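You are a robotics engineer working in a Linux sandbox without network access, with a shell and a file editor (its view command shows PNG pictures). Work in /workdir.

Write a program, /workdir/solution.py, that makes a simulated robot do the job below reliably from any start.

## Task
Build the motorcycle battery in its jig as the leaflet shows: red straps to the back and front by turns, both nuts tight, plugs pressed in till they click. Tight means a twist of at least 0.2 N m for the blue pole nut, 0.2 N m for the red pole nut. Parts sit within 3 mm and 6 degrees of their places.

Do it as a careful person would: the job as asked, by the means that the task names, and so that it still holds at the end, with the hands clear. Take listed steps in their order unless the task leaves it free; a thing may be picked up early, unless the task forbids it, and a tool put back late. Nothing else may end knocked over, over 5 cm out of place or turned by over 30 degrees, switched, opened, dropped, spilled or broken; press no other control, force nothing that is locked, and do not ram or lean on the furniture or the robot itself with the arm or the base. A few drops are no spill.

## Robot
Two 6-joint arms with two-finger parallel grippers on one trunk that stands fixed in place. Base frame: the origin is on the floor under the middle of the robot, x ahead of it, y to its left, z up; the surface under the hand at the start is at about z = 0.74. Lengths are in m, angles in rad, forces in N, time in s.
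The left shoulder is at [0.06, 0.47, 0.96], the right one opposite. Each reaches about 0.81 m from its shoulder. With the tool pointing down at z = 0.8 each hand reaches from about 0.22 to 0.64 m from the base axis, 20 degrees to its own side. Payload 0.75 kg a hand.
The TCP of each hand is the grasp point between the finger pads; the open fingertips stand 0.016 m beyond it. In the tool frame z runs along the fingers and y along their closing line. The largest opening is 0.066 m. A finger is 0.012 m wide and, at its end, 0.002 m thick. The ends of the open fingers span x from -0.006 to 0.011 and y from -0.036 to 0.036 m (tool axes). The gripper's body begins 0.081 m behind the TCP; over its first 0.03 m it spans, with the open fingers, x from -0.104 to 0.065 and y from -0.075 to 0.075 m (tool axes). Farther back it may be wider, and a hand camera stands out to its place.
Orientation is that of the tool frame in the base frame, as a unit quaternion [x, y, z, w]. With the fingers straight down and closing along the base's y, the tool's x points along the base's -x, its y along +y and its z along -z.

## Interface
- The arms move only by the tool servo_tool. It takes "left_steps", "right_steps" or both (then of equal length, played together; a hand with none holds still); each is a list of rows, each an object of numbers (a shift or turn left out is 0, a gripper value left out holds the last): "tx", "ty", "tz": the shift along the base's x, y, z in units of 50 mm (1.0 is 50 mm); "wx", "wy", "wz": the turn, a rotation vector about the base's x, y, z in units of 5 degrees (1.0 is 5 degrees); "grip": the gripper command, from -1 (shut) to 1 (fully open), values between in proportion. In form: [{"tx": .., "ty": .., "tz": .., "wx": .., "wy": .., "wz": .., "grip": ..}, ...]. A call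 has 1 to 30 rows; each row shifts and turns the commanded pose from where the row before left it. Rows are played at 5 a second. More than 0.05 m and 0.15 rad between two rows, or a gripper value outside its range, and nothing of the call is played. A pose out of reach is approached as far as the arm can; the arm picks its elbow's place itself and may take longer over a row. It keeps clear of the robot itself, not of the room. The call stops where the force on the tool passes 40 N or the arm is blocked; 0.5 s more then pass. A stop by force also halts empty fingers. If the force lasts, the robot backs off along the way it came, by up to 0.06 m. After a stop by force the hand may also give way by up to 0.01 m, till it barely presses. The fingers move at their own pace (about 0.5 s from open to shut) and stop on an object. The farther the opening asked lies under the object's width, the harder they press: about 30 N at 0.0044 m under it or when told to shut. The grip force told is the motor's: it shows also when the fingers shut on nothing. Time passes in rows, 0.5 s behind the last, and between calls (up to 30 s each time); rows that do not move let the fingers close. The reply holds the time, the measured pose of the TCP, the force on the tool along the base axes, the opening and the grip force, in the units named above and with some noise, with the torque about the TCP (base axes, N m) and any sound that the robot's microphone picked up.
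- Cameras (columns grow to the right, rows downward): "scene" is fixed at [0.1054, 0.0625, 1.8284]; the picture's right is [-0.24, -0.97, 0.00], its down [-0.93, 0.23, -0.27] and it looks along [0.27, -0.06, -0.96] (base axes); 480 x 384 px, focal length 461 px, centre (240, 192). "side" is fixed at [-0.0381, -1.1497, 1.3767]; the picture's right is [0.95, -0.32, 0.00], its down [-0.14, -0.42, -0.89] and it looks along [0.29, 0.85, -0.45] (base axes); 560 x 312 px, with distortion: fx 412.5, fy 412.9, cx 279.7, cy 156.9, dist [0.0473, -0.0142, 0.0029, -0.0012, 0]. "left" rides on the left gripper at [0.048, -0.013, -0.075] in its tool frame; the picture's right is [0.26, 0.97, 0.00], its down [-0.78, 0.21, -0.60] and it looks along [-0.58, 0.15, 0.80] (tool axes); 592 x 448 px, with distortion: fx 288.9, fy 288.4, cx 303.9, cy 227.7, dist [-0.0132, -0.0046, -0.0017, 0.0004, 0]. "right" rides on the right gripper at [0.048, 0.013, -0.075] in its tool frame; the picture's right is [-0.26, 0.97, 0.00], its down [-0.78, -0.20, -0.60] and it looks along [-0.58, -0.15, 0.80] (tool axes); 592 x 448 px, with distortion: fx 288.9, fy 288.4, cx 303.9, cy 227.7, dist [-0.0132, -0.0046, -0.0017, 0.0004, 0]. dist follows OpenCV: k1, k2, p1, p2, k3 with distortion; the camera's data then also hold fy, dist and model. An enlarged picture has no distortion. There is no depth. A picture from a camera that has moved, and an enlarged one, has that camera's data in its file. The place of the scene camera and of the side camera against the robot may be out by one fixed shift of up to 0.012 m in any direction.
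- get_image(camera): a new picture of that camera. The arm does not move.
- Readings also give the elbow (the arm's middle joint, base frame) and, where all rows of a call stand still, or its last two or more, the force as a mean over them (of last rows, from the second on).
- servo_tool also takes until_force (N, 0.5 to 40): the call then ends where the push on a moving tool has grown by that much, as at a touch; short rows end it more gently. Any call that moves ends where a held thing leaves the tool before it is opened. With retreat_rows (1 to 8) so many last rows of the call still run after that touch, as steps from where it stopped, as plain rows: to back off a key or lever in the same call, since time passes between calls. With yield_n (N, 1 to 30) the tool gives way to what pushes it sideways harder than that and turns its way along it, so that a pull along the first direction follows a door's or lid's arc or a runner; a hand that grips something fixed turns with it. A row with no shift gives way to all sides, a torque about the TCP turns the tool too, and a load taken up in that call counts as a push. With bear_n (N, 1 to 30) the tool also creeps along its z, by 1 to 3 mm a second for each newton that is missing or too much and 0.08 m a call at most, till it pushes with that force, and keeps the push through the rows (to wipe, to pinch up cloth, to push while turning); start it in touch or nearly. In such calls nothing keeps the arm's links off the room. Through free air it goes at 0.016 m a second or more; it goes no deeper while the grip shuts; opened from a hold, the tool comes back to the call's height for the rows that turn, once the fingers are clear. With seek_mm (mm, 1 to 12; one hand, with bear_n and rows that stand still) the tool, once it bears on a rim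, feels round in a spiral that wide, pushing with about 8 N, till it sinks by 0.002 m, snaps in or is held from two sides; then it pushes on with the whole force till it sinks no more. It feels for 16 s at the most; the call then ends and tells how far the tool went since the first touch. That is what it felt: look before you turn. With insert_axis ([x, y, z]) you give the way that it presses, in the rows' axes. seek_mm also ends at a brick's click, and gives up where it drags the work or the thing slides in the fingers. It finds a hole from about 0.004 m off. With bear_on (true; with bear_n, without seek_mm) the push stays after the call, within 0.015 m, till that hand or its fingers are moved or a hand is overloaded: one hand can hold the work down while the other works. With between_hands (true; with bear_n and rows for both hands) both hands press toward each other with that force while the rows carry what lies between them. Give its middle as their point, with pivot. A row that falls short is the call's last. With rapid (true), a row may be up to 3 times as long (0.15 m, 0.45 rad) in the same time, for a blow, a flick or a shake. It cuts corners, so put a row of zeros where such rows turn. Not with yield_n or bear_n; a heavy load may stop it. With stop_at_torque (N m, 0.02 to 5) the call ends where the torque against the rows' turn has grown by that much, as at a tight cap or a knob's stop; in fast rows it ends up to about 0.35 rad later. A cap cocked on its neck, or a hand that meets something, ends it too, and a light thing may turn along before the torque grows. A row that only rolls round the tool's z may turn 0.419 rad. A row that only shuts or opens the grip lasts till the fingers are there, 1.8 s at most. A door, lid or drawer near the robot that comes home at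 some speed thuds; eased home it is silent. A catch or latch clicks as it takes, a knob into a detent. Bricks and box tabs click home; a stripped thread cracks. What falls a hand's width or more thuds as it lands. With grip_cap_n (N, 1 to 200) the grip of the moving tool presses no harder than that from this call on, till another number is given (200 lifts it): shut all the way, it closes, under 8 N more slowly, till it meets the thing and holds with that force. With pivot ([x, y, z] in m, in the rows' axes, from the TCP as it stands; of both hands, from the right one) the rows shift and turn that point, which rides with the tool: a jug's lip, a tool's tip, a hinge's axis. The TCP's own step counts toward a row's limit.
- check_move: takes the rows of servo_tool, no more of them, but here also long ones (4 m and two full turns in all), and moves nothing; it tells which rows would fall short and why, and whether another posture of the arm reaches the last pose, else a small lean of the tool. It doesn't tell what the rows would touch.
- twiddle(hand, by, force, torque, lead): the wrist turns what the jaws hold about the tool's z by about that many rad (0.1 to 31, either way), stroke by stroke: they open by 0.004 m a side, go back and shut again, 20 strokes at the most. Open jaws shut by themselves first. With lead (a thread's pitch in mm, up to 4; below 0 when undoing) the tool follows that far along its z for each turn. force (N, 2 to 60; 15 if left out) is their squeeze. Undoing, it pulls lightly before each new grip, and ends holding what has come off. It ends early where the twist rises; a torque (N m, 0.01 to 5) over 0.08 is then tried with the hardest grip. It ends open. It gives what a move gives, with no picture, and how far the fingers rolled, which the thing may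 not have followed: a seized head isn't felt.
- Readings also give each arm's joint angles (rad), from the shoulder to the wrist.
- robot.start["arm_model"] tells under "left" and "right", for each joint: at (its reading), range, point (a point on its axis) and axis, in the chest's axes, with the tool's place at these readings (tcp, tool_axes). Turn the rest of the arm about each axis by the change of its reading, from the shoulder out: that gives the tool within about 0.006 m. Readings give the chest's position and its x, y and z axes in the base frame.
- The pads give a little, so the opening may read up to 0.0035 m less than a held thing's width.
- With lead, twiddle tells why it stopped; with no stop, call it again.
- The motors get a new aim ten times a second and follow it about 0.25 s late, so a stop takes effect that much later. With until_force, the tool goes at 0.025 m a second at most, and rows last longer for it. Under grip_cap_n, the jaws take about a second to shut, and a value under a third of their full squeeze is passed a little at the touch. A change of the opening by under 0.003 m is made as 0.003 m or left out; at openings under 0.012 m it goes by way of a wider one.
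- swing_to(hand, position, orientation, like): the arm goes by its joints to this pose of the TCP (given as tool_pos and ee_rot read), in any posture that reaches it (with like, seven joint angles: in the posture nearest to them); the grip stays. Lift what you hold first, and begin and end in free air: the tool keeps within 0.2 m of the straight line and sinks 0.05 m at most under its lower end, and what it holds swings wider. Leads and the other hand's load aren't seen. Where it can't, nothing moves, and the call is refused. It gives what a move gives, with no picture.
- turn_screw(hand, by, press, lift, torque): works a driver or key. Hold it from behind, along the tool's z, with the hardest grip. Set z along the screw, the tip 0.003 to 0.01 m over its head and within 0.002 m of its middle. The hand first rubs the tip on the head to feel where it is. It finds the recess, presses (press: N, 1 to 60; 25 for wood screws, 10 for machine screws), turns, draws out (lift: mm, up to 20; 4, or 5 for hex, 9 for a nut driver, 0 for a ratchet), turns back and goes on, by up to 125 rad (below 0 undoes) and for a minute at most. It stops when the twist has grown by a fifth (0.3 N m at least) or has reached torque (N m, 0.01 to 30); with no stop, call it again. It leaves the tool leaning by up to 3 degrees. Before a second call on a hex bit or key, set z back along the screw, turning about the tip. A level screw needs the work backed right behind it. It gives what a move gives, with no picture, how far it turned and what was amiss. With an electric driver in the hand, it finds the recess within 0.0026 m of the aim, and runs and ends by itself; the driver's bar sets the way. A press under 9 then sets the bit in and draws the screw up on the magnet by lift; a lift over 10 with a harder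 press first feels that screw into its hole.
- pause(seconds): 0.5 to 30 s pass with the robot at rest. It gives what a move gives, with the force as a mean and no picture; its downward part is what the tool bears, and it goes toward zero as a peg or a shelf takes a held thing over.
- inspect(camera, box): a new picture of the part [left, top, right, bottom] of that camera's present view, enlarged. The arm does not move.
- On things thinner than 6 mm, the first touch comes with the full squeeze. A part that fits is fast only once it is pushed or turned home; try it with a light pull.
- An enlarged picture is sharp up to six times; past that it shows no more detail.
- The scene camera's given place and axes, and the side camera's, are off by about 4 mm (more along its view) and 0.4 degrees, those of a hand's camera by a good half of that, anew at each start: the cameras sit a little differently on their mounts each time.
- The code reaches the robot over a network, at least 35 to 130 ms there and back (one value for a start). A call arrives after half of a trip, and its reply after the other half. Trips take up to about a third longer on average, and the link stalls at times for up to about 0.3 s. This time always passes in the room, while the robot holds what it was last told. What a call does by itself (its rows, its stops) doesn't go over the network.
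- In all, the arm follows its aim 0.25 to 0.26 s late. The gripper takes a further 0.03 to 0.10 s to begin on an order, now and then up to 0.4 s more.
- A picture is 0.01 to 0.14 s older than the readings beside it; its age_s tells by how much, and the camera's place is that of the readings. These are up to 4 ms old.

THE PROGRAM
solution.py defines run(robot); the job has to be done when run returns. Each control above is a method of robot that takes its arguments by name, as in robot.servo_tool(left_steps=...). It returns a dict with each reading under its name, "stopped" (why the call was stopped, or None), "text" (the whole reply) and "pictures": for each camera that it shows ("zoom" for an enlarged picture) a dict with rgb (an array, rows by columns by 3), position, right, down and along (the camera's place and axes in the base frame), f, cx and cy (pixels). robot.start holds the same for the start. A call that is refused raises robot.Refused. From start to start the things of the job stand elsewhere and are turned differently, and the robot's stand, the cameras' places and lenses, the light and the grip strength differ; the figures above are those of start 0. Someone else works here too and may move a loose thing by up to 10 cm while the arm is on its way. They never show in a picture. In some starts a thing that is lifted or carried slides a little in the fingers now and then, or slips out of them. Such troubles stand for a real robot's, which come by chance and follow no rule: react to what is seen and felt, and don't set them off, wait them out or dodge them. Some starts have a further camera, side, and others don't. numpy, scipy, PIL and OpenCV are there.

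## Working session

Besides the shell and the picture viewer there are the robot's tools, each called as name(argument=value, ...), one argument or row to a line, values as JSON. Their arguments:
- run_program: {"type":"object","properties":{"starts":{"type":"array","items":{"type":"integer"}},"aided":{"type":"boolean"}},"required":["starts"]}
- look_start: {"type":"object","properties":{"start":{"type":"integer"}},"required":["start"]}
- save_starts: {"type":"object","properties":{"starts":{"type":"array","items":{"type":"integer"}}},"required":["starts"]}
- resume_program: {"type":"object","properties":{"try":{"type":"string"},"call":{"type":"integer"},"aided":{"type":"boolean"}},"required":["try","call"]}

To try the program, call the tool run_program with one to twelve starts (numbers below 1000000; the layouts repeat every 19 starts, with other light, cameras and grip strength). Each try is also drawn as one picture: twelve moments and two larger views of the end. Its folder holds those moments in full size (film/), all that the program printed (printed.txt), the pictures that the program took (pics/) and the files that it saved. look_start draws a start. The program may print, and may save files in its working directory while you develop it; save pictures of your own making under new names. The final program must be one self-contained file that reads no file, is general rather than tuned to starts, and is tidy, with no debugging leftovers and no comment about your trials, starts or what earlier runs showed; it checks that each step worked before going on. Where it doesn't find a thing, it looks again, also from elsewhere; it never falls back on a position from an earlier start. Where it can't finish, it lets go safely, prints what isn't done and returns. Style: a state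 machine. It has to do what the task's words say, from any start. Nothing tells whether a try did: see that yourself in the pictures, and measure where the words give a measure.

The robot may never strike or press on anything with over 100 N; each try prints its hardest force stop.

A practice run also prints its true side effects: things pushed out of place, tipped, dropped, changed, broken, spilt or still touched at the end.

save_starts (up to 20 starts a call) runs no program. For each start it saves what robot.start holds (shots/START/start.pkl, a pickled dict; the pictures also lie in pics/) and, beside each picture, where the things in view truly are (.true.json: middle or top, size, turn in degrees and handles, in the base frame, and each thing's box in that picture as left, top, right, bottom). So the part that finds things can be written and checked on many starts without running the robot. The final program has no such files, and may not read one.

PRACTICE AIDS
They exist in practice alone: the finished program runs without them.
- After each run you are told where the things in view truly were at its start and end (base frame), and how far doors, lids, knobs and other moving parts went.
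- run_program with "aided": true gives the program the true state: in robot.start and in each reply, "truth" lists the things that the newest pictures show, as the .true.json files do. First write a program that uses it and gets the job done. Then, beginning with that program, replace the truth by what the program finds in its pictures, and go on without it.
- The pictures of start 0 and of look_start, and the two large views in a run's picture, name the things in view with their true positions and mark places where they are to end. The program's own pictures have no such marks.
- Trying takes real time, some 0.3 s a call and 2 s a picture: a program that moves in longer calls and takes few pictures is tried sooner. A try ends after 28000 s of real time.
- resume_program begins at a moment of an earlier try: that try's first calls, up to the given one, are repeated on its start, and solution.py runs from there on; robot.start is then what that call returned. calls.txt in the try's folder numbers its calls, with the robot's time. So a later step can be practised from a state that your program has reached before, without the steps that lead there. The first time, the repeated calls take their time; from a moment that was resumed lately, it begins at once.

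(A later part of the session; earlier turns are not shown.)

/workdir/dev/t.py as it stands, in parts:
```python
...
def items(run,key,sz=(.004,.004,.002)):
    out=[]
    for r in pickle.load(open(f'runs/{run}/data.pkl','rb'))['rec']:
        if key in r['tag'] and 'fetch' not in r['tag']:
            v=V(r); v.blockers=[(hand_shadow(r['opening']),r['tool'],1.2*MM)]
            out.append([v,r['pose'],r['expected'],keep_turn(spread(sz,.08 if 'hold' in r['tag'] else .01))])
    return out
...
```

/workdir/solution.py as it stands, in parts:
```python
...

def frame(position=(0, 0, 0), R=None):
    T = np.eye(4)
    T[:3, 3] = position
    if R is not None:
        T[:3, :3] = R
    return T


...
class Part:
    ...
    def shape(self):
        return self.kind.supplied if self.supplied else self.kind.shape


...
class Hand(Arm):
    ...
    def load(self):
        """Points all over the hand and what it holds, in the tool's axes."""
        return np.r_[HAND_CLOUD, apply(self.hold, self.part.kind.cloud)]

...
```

View /workdir/pics/final16.png

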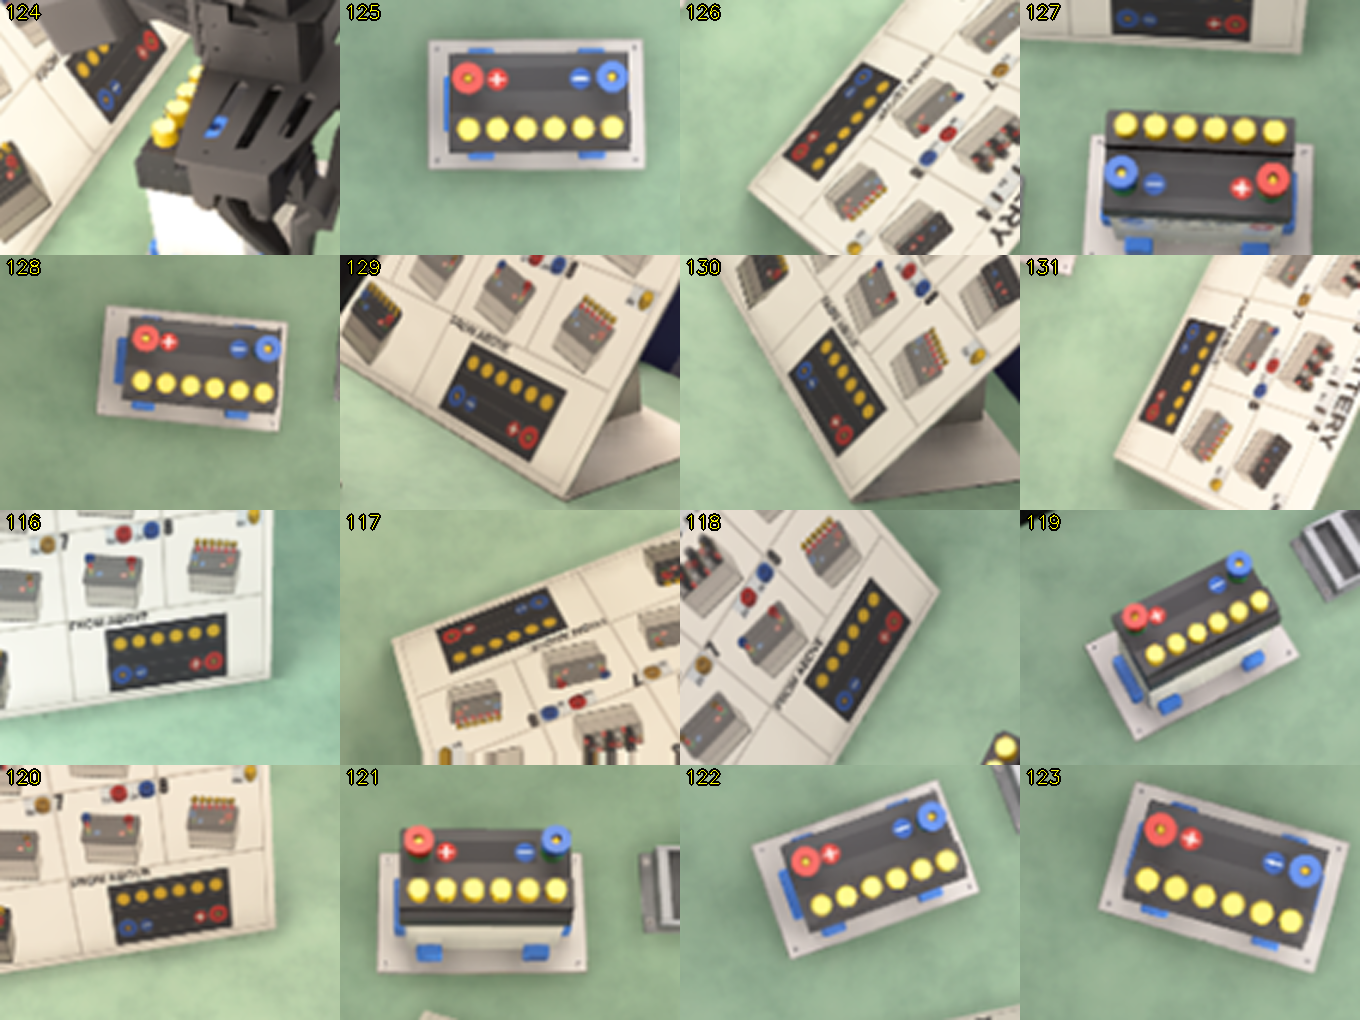

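View /workdir/pics/s.png

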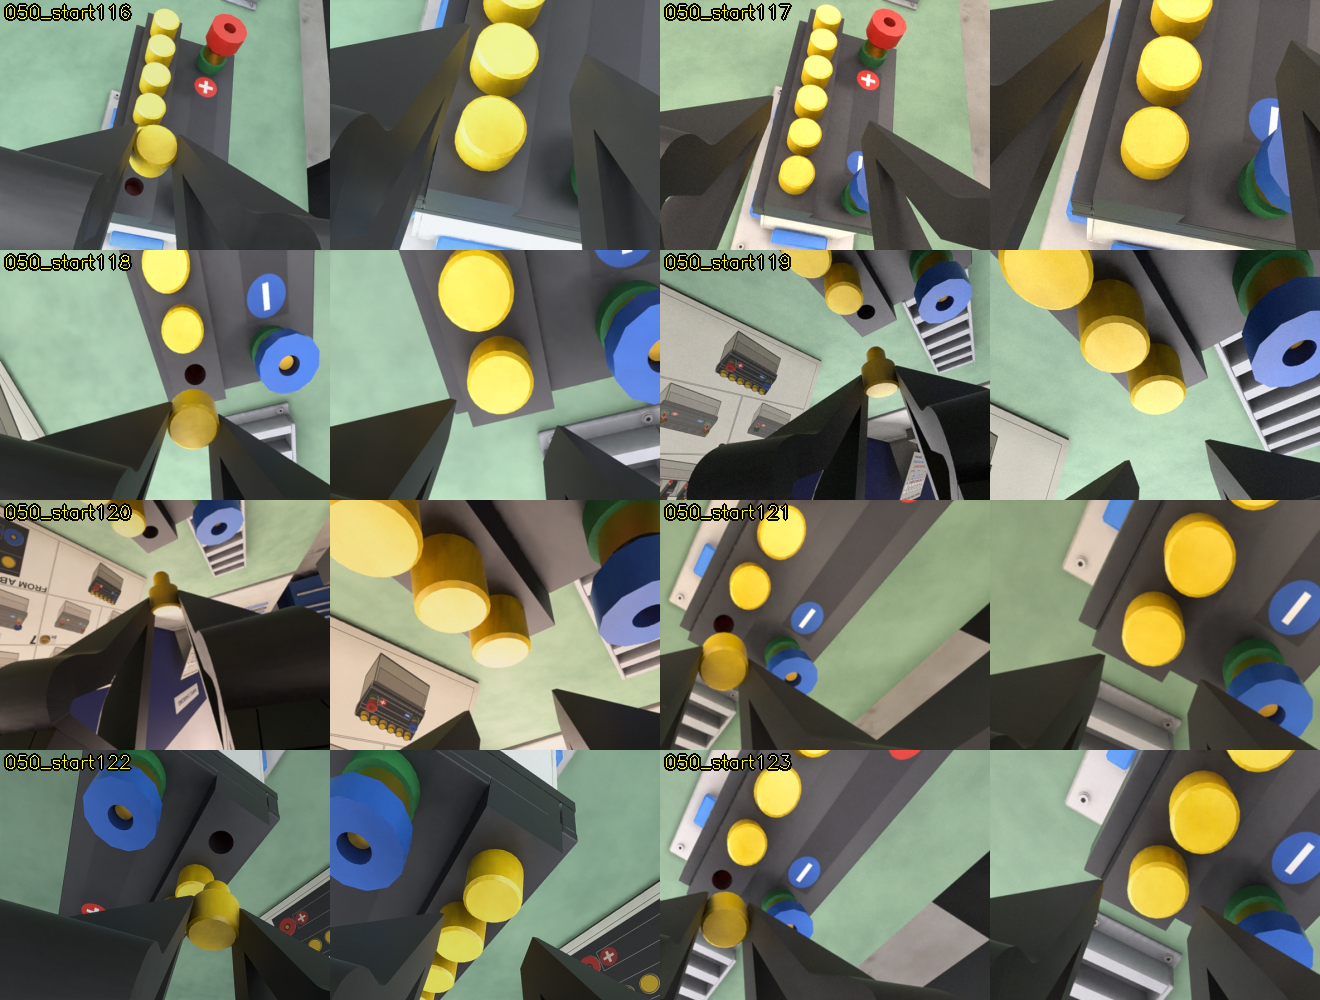

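```bash
cd /workdir && python3 - <<'E'
import glob,cv2,json,numpy as np
P={124:(.41,.14),126:(.461,.039),129:(.41,-.06),130:(.511,.039),131:(.461,.14),116:(.411,.091),117:(.461,.039),118:(.46,.19),120:(.411,.091)}
ims=[]
for s,(x,y) in P.items():
    d=glob.glob(f'/workdir/runs/0[45][90]_start{s}')[0]; im=cv2.imread(sorted(glob.glob(d+'/film/*'))[-1]); c=json.load(open(d+'/pics/000_scene.json'))
    X=np.array([c['right'],c['down'],c['along']])@(np.array([x,y,.87])-c['position']); k=im.shape[1]/(2*c['cx'])
    u=(X[:2]/X[2]*c['f']+(c['cx'],c['cy']))*k; r=int(0.13*c['f']/X[2]*k)
    t=cv2.resize(cv2.getRectSubPix(im,(2*r,int(1.5*r)),tuple(map(float,u))),(340,255),interpolation=cv2.INTER_CUBIC)
    cv2.putText(t,str(s),(4,18),0,0.6,(0,0,0),4); cv2.putText(t,str(s),(4,18),0,0.6,(0,255,255),1); ims.append(t)
cv2.imwrite('/workdir/pics/final9.png',np.vstack([np.hstack(ims[i:i+3]) for i in range(0,9,3)]))
E
grep -n "#" solution.py | grep -v '^[0-9]*:# ---' | cut -c1-150 | head -50; sed -n 1,30p solution.py
```

```text
181:FRICTION = np.array([3.2, 12.0, 6.5, 2.6, 3.0, 2.4]) * 1e-3     # rad by which each joint trails
182:RELUCTANCE = 12500 * FRICTION                                   # stiff joints are spared in fine corrections
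183:DROOP = np.array([0, 2.6, 2.0, 10.0, 8.0, 0]) * 1e-3            # rad by which it sinks for each N m
185:# What the readings leave out: joint offsets, sag, stand, link lengths and camera mount.
289:    # Calibration
320:    # Motion
424:PAD = 80            # pixels of empty border around a picture that is searched
425:CLEAR = 0.05        # the merit of a patch of colour that the light alone does not make
427:# score: the share of a shape's edges that is found; evidence also grows with their number.
692:FINGERTIP = np.array([3.3, 0, 15.6]) * MM       # middle of the fingers' ends, in the tool's axes
694:# The case stands on the table with its front toward -x and the minus end toward +y.
749:# Every part has its origin in the middle of its foot. A group has its red strap toward +x.
843:# What a part is supplied in: its foot's height there, and about that foot the holder and what hides the part.
881:# By how many degrees, and in how many directions, a part may be propped up.
897:        self.sure = 0.6 if self.round else 0.46        # the score from which a fit is trusted
951:TIGHT = 0.33            # N m at the wrist, with a margin over what the leaflet asks
952:FIRM = 0.28             # this does as well if it is read several times, as when the fingers begin to slip
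954:# seat: the part's place in the case's axes; entry: its height over the seat when it first meets
955:# what guides it; depth: how far it must sink from there to be in; catch: how far off it still goes in.
976:# How odd a way of lying is: the evidence that it needs to outweigh the usual one.
1236:TRAVEL = TABLE + 0.18           # height at which the lowest point of hand and load passes over all else
1237:LOW = TABLE + 0.03              # and at which a load is carried where nothing is in its way
1238:TABLE_FRONT = -0.19             # how far the table can be used in front of the case's middle
1249:# gap: how much wider than the part the fingers open; reach and grasp: the tool's pose in the part's axes as
1250:# it takes the part and as it then holds it; target: where the part is to go; last: whether that is its seat.
1259:        self.failures = []          # arms and leans with which moving it went wrong
1295:        self.middle = np.array([case[0, 3] + TABLE_FRONT + 0.08, 0])        # the place that both arms reach best
1661:LIGHT = 5           # N with which the fingers push a part about, or let it swing
1673:        self.part, self.hold = None, None       # hold: the part's pose in the tool's axes
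1674:        self.width = 0.0                        # of the part, between the fingers
1691:    # Moving
1751:    # Looking
1791:    # Taking and leaving
1848:    # Fitting
1938:            if turned < 2 * np.pi:      # till its thread holds the nut, it is kept down on the post
1981:    SETBACKS = 12           # allowed for any one step
1987:        self.steps = leaflet_steps(1)       # those still to do
1989:        self.last_seen = None               # where to begin looking for what is missing
1991:        self.target = None                  # the present step's seat, as the working hand sees it
2028:    # States
2093:        if not parts:       # it may have been taken for another part of its colour
2231:        certain = self.felt_home and step.kind not in RINGS     # a ring that tips over feels home too
2276:        nut.on_thread = height < 6 * MM or self.setbacks % 2 == 0       # one that stays high twice is set on anew
"""Builds the motorcycle battery in its jig, as the leaflet shows.

The job is a state machine (State, Job and run, at the end of this file). It finds the case, calibrates
both arms and their cameras on it, and surveys the table. Then, for each step of the leaflet, it chooses
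a part and a hand, picks the part, fits it by sight and touch, and checks that it sits. A part that has
slipped or been moved is looked for again, and stood upright or handed over by way of the table.

Things are found by matching the edges of their shapes to the pictures. A pose is a 4 x 4 matrix in the
base frame; lengths are in m and angles in rad unless a place says otherwise.
"""

import enum
import functools
import itertools
from collections import Counter, namedtuple

import cv2
import numpy as np
from numpy.lib.stride_tricks import sliding_window_view
from scipy.linalg import block_diag
from scipy.ndimage import distance_transform_edt, gaussian_filter1d, maximum_filter1d
from scipy.spatial import ConvexHull
from scipy.spatial.transform import Rotation

MM = 0.001
DEG = np.pi / 180
UP = np.array([0.0, 0.0, 1.0])
TABLE = 0.74
```

View /workdir/pics/final9.png

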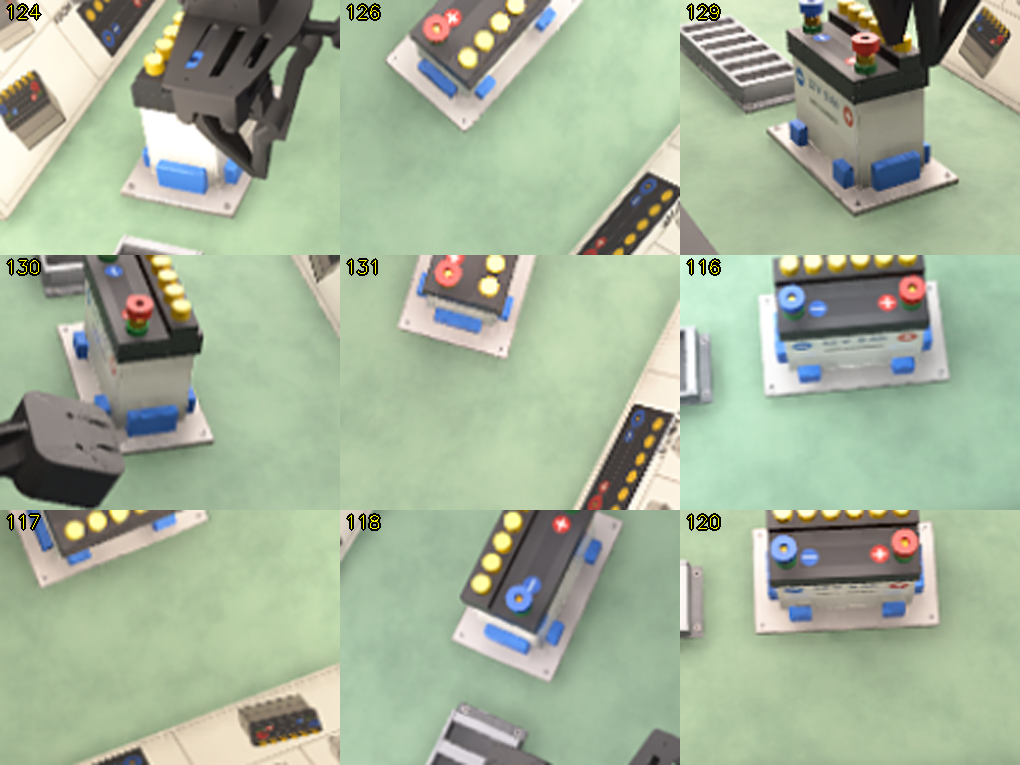

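View /workdir/runs/049_start124/film.png

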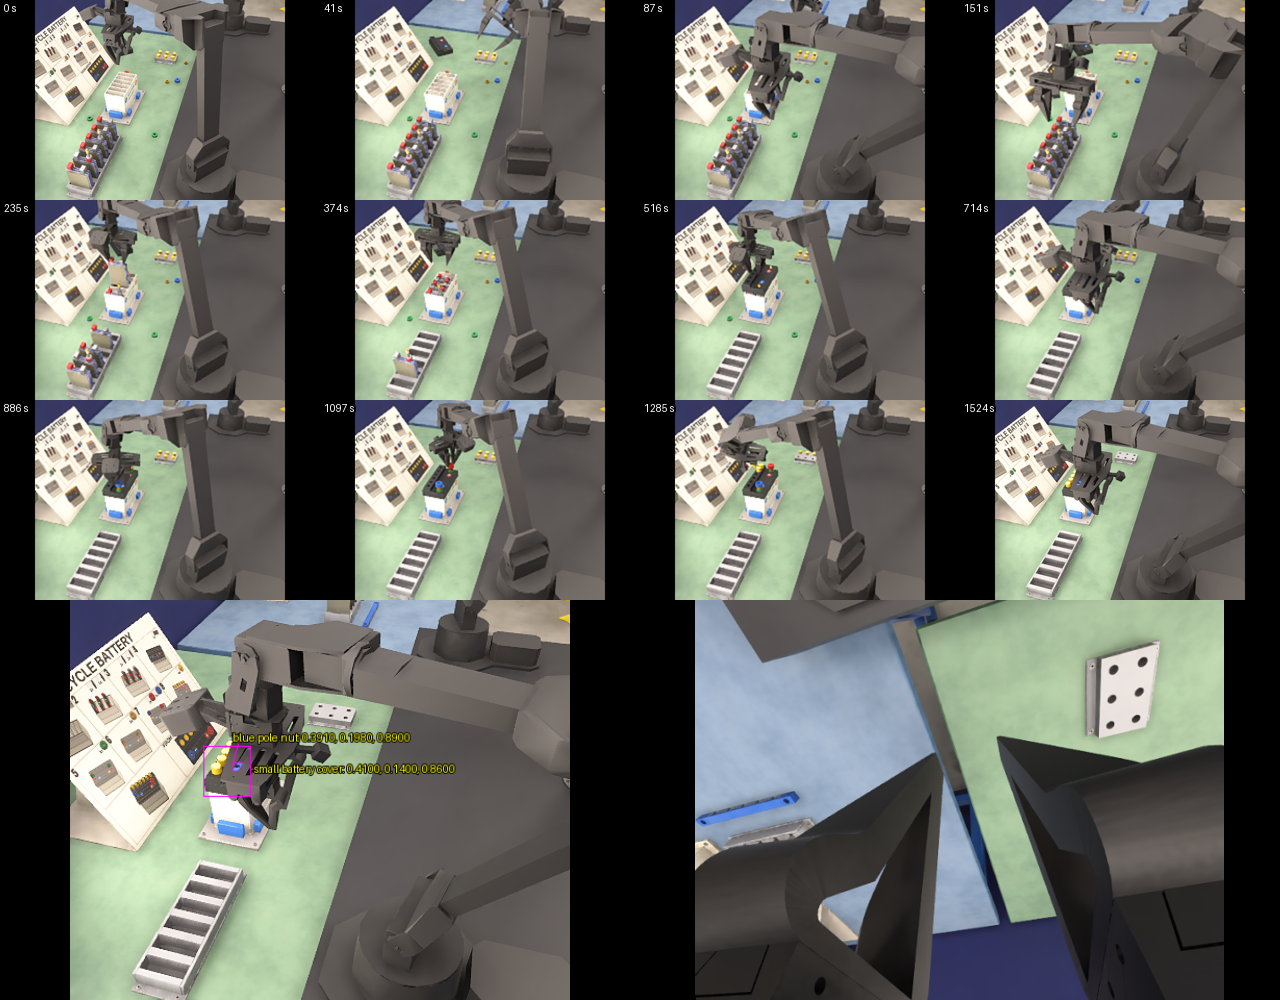

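```bash
cd /workdir && cmp solution.py solution_v049.py && echo same && python3 -m py_compile solution.py && echo compiles && wc -l solution.py && grep -nE "truth|open\(|pickle|imwrite|\.save\(" solution.py | head
```

```text
same
compiles
2321 solution.py
```

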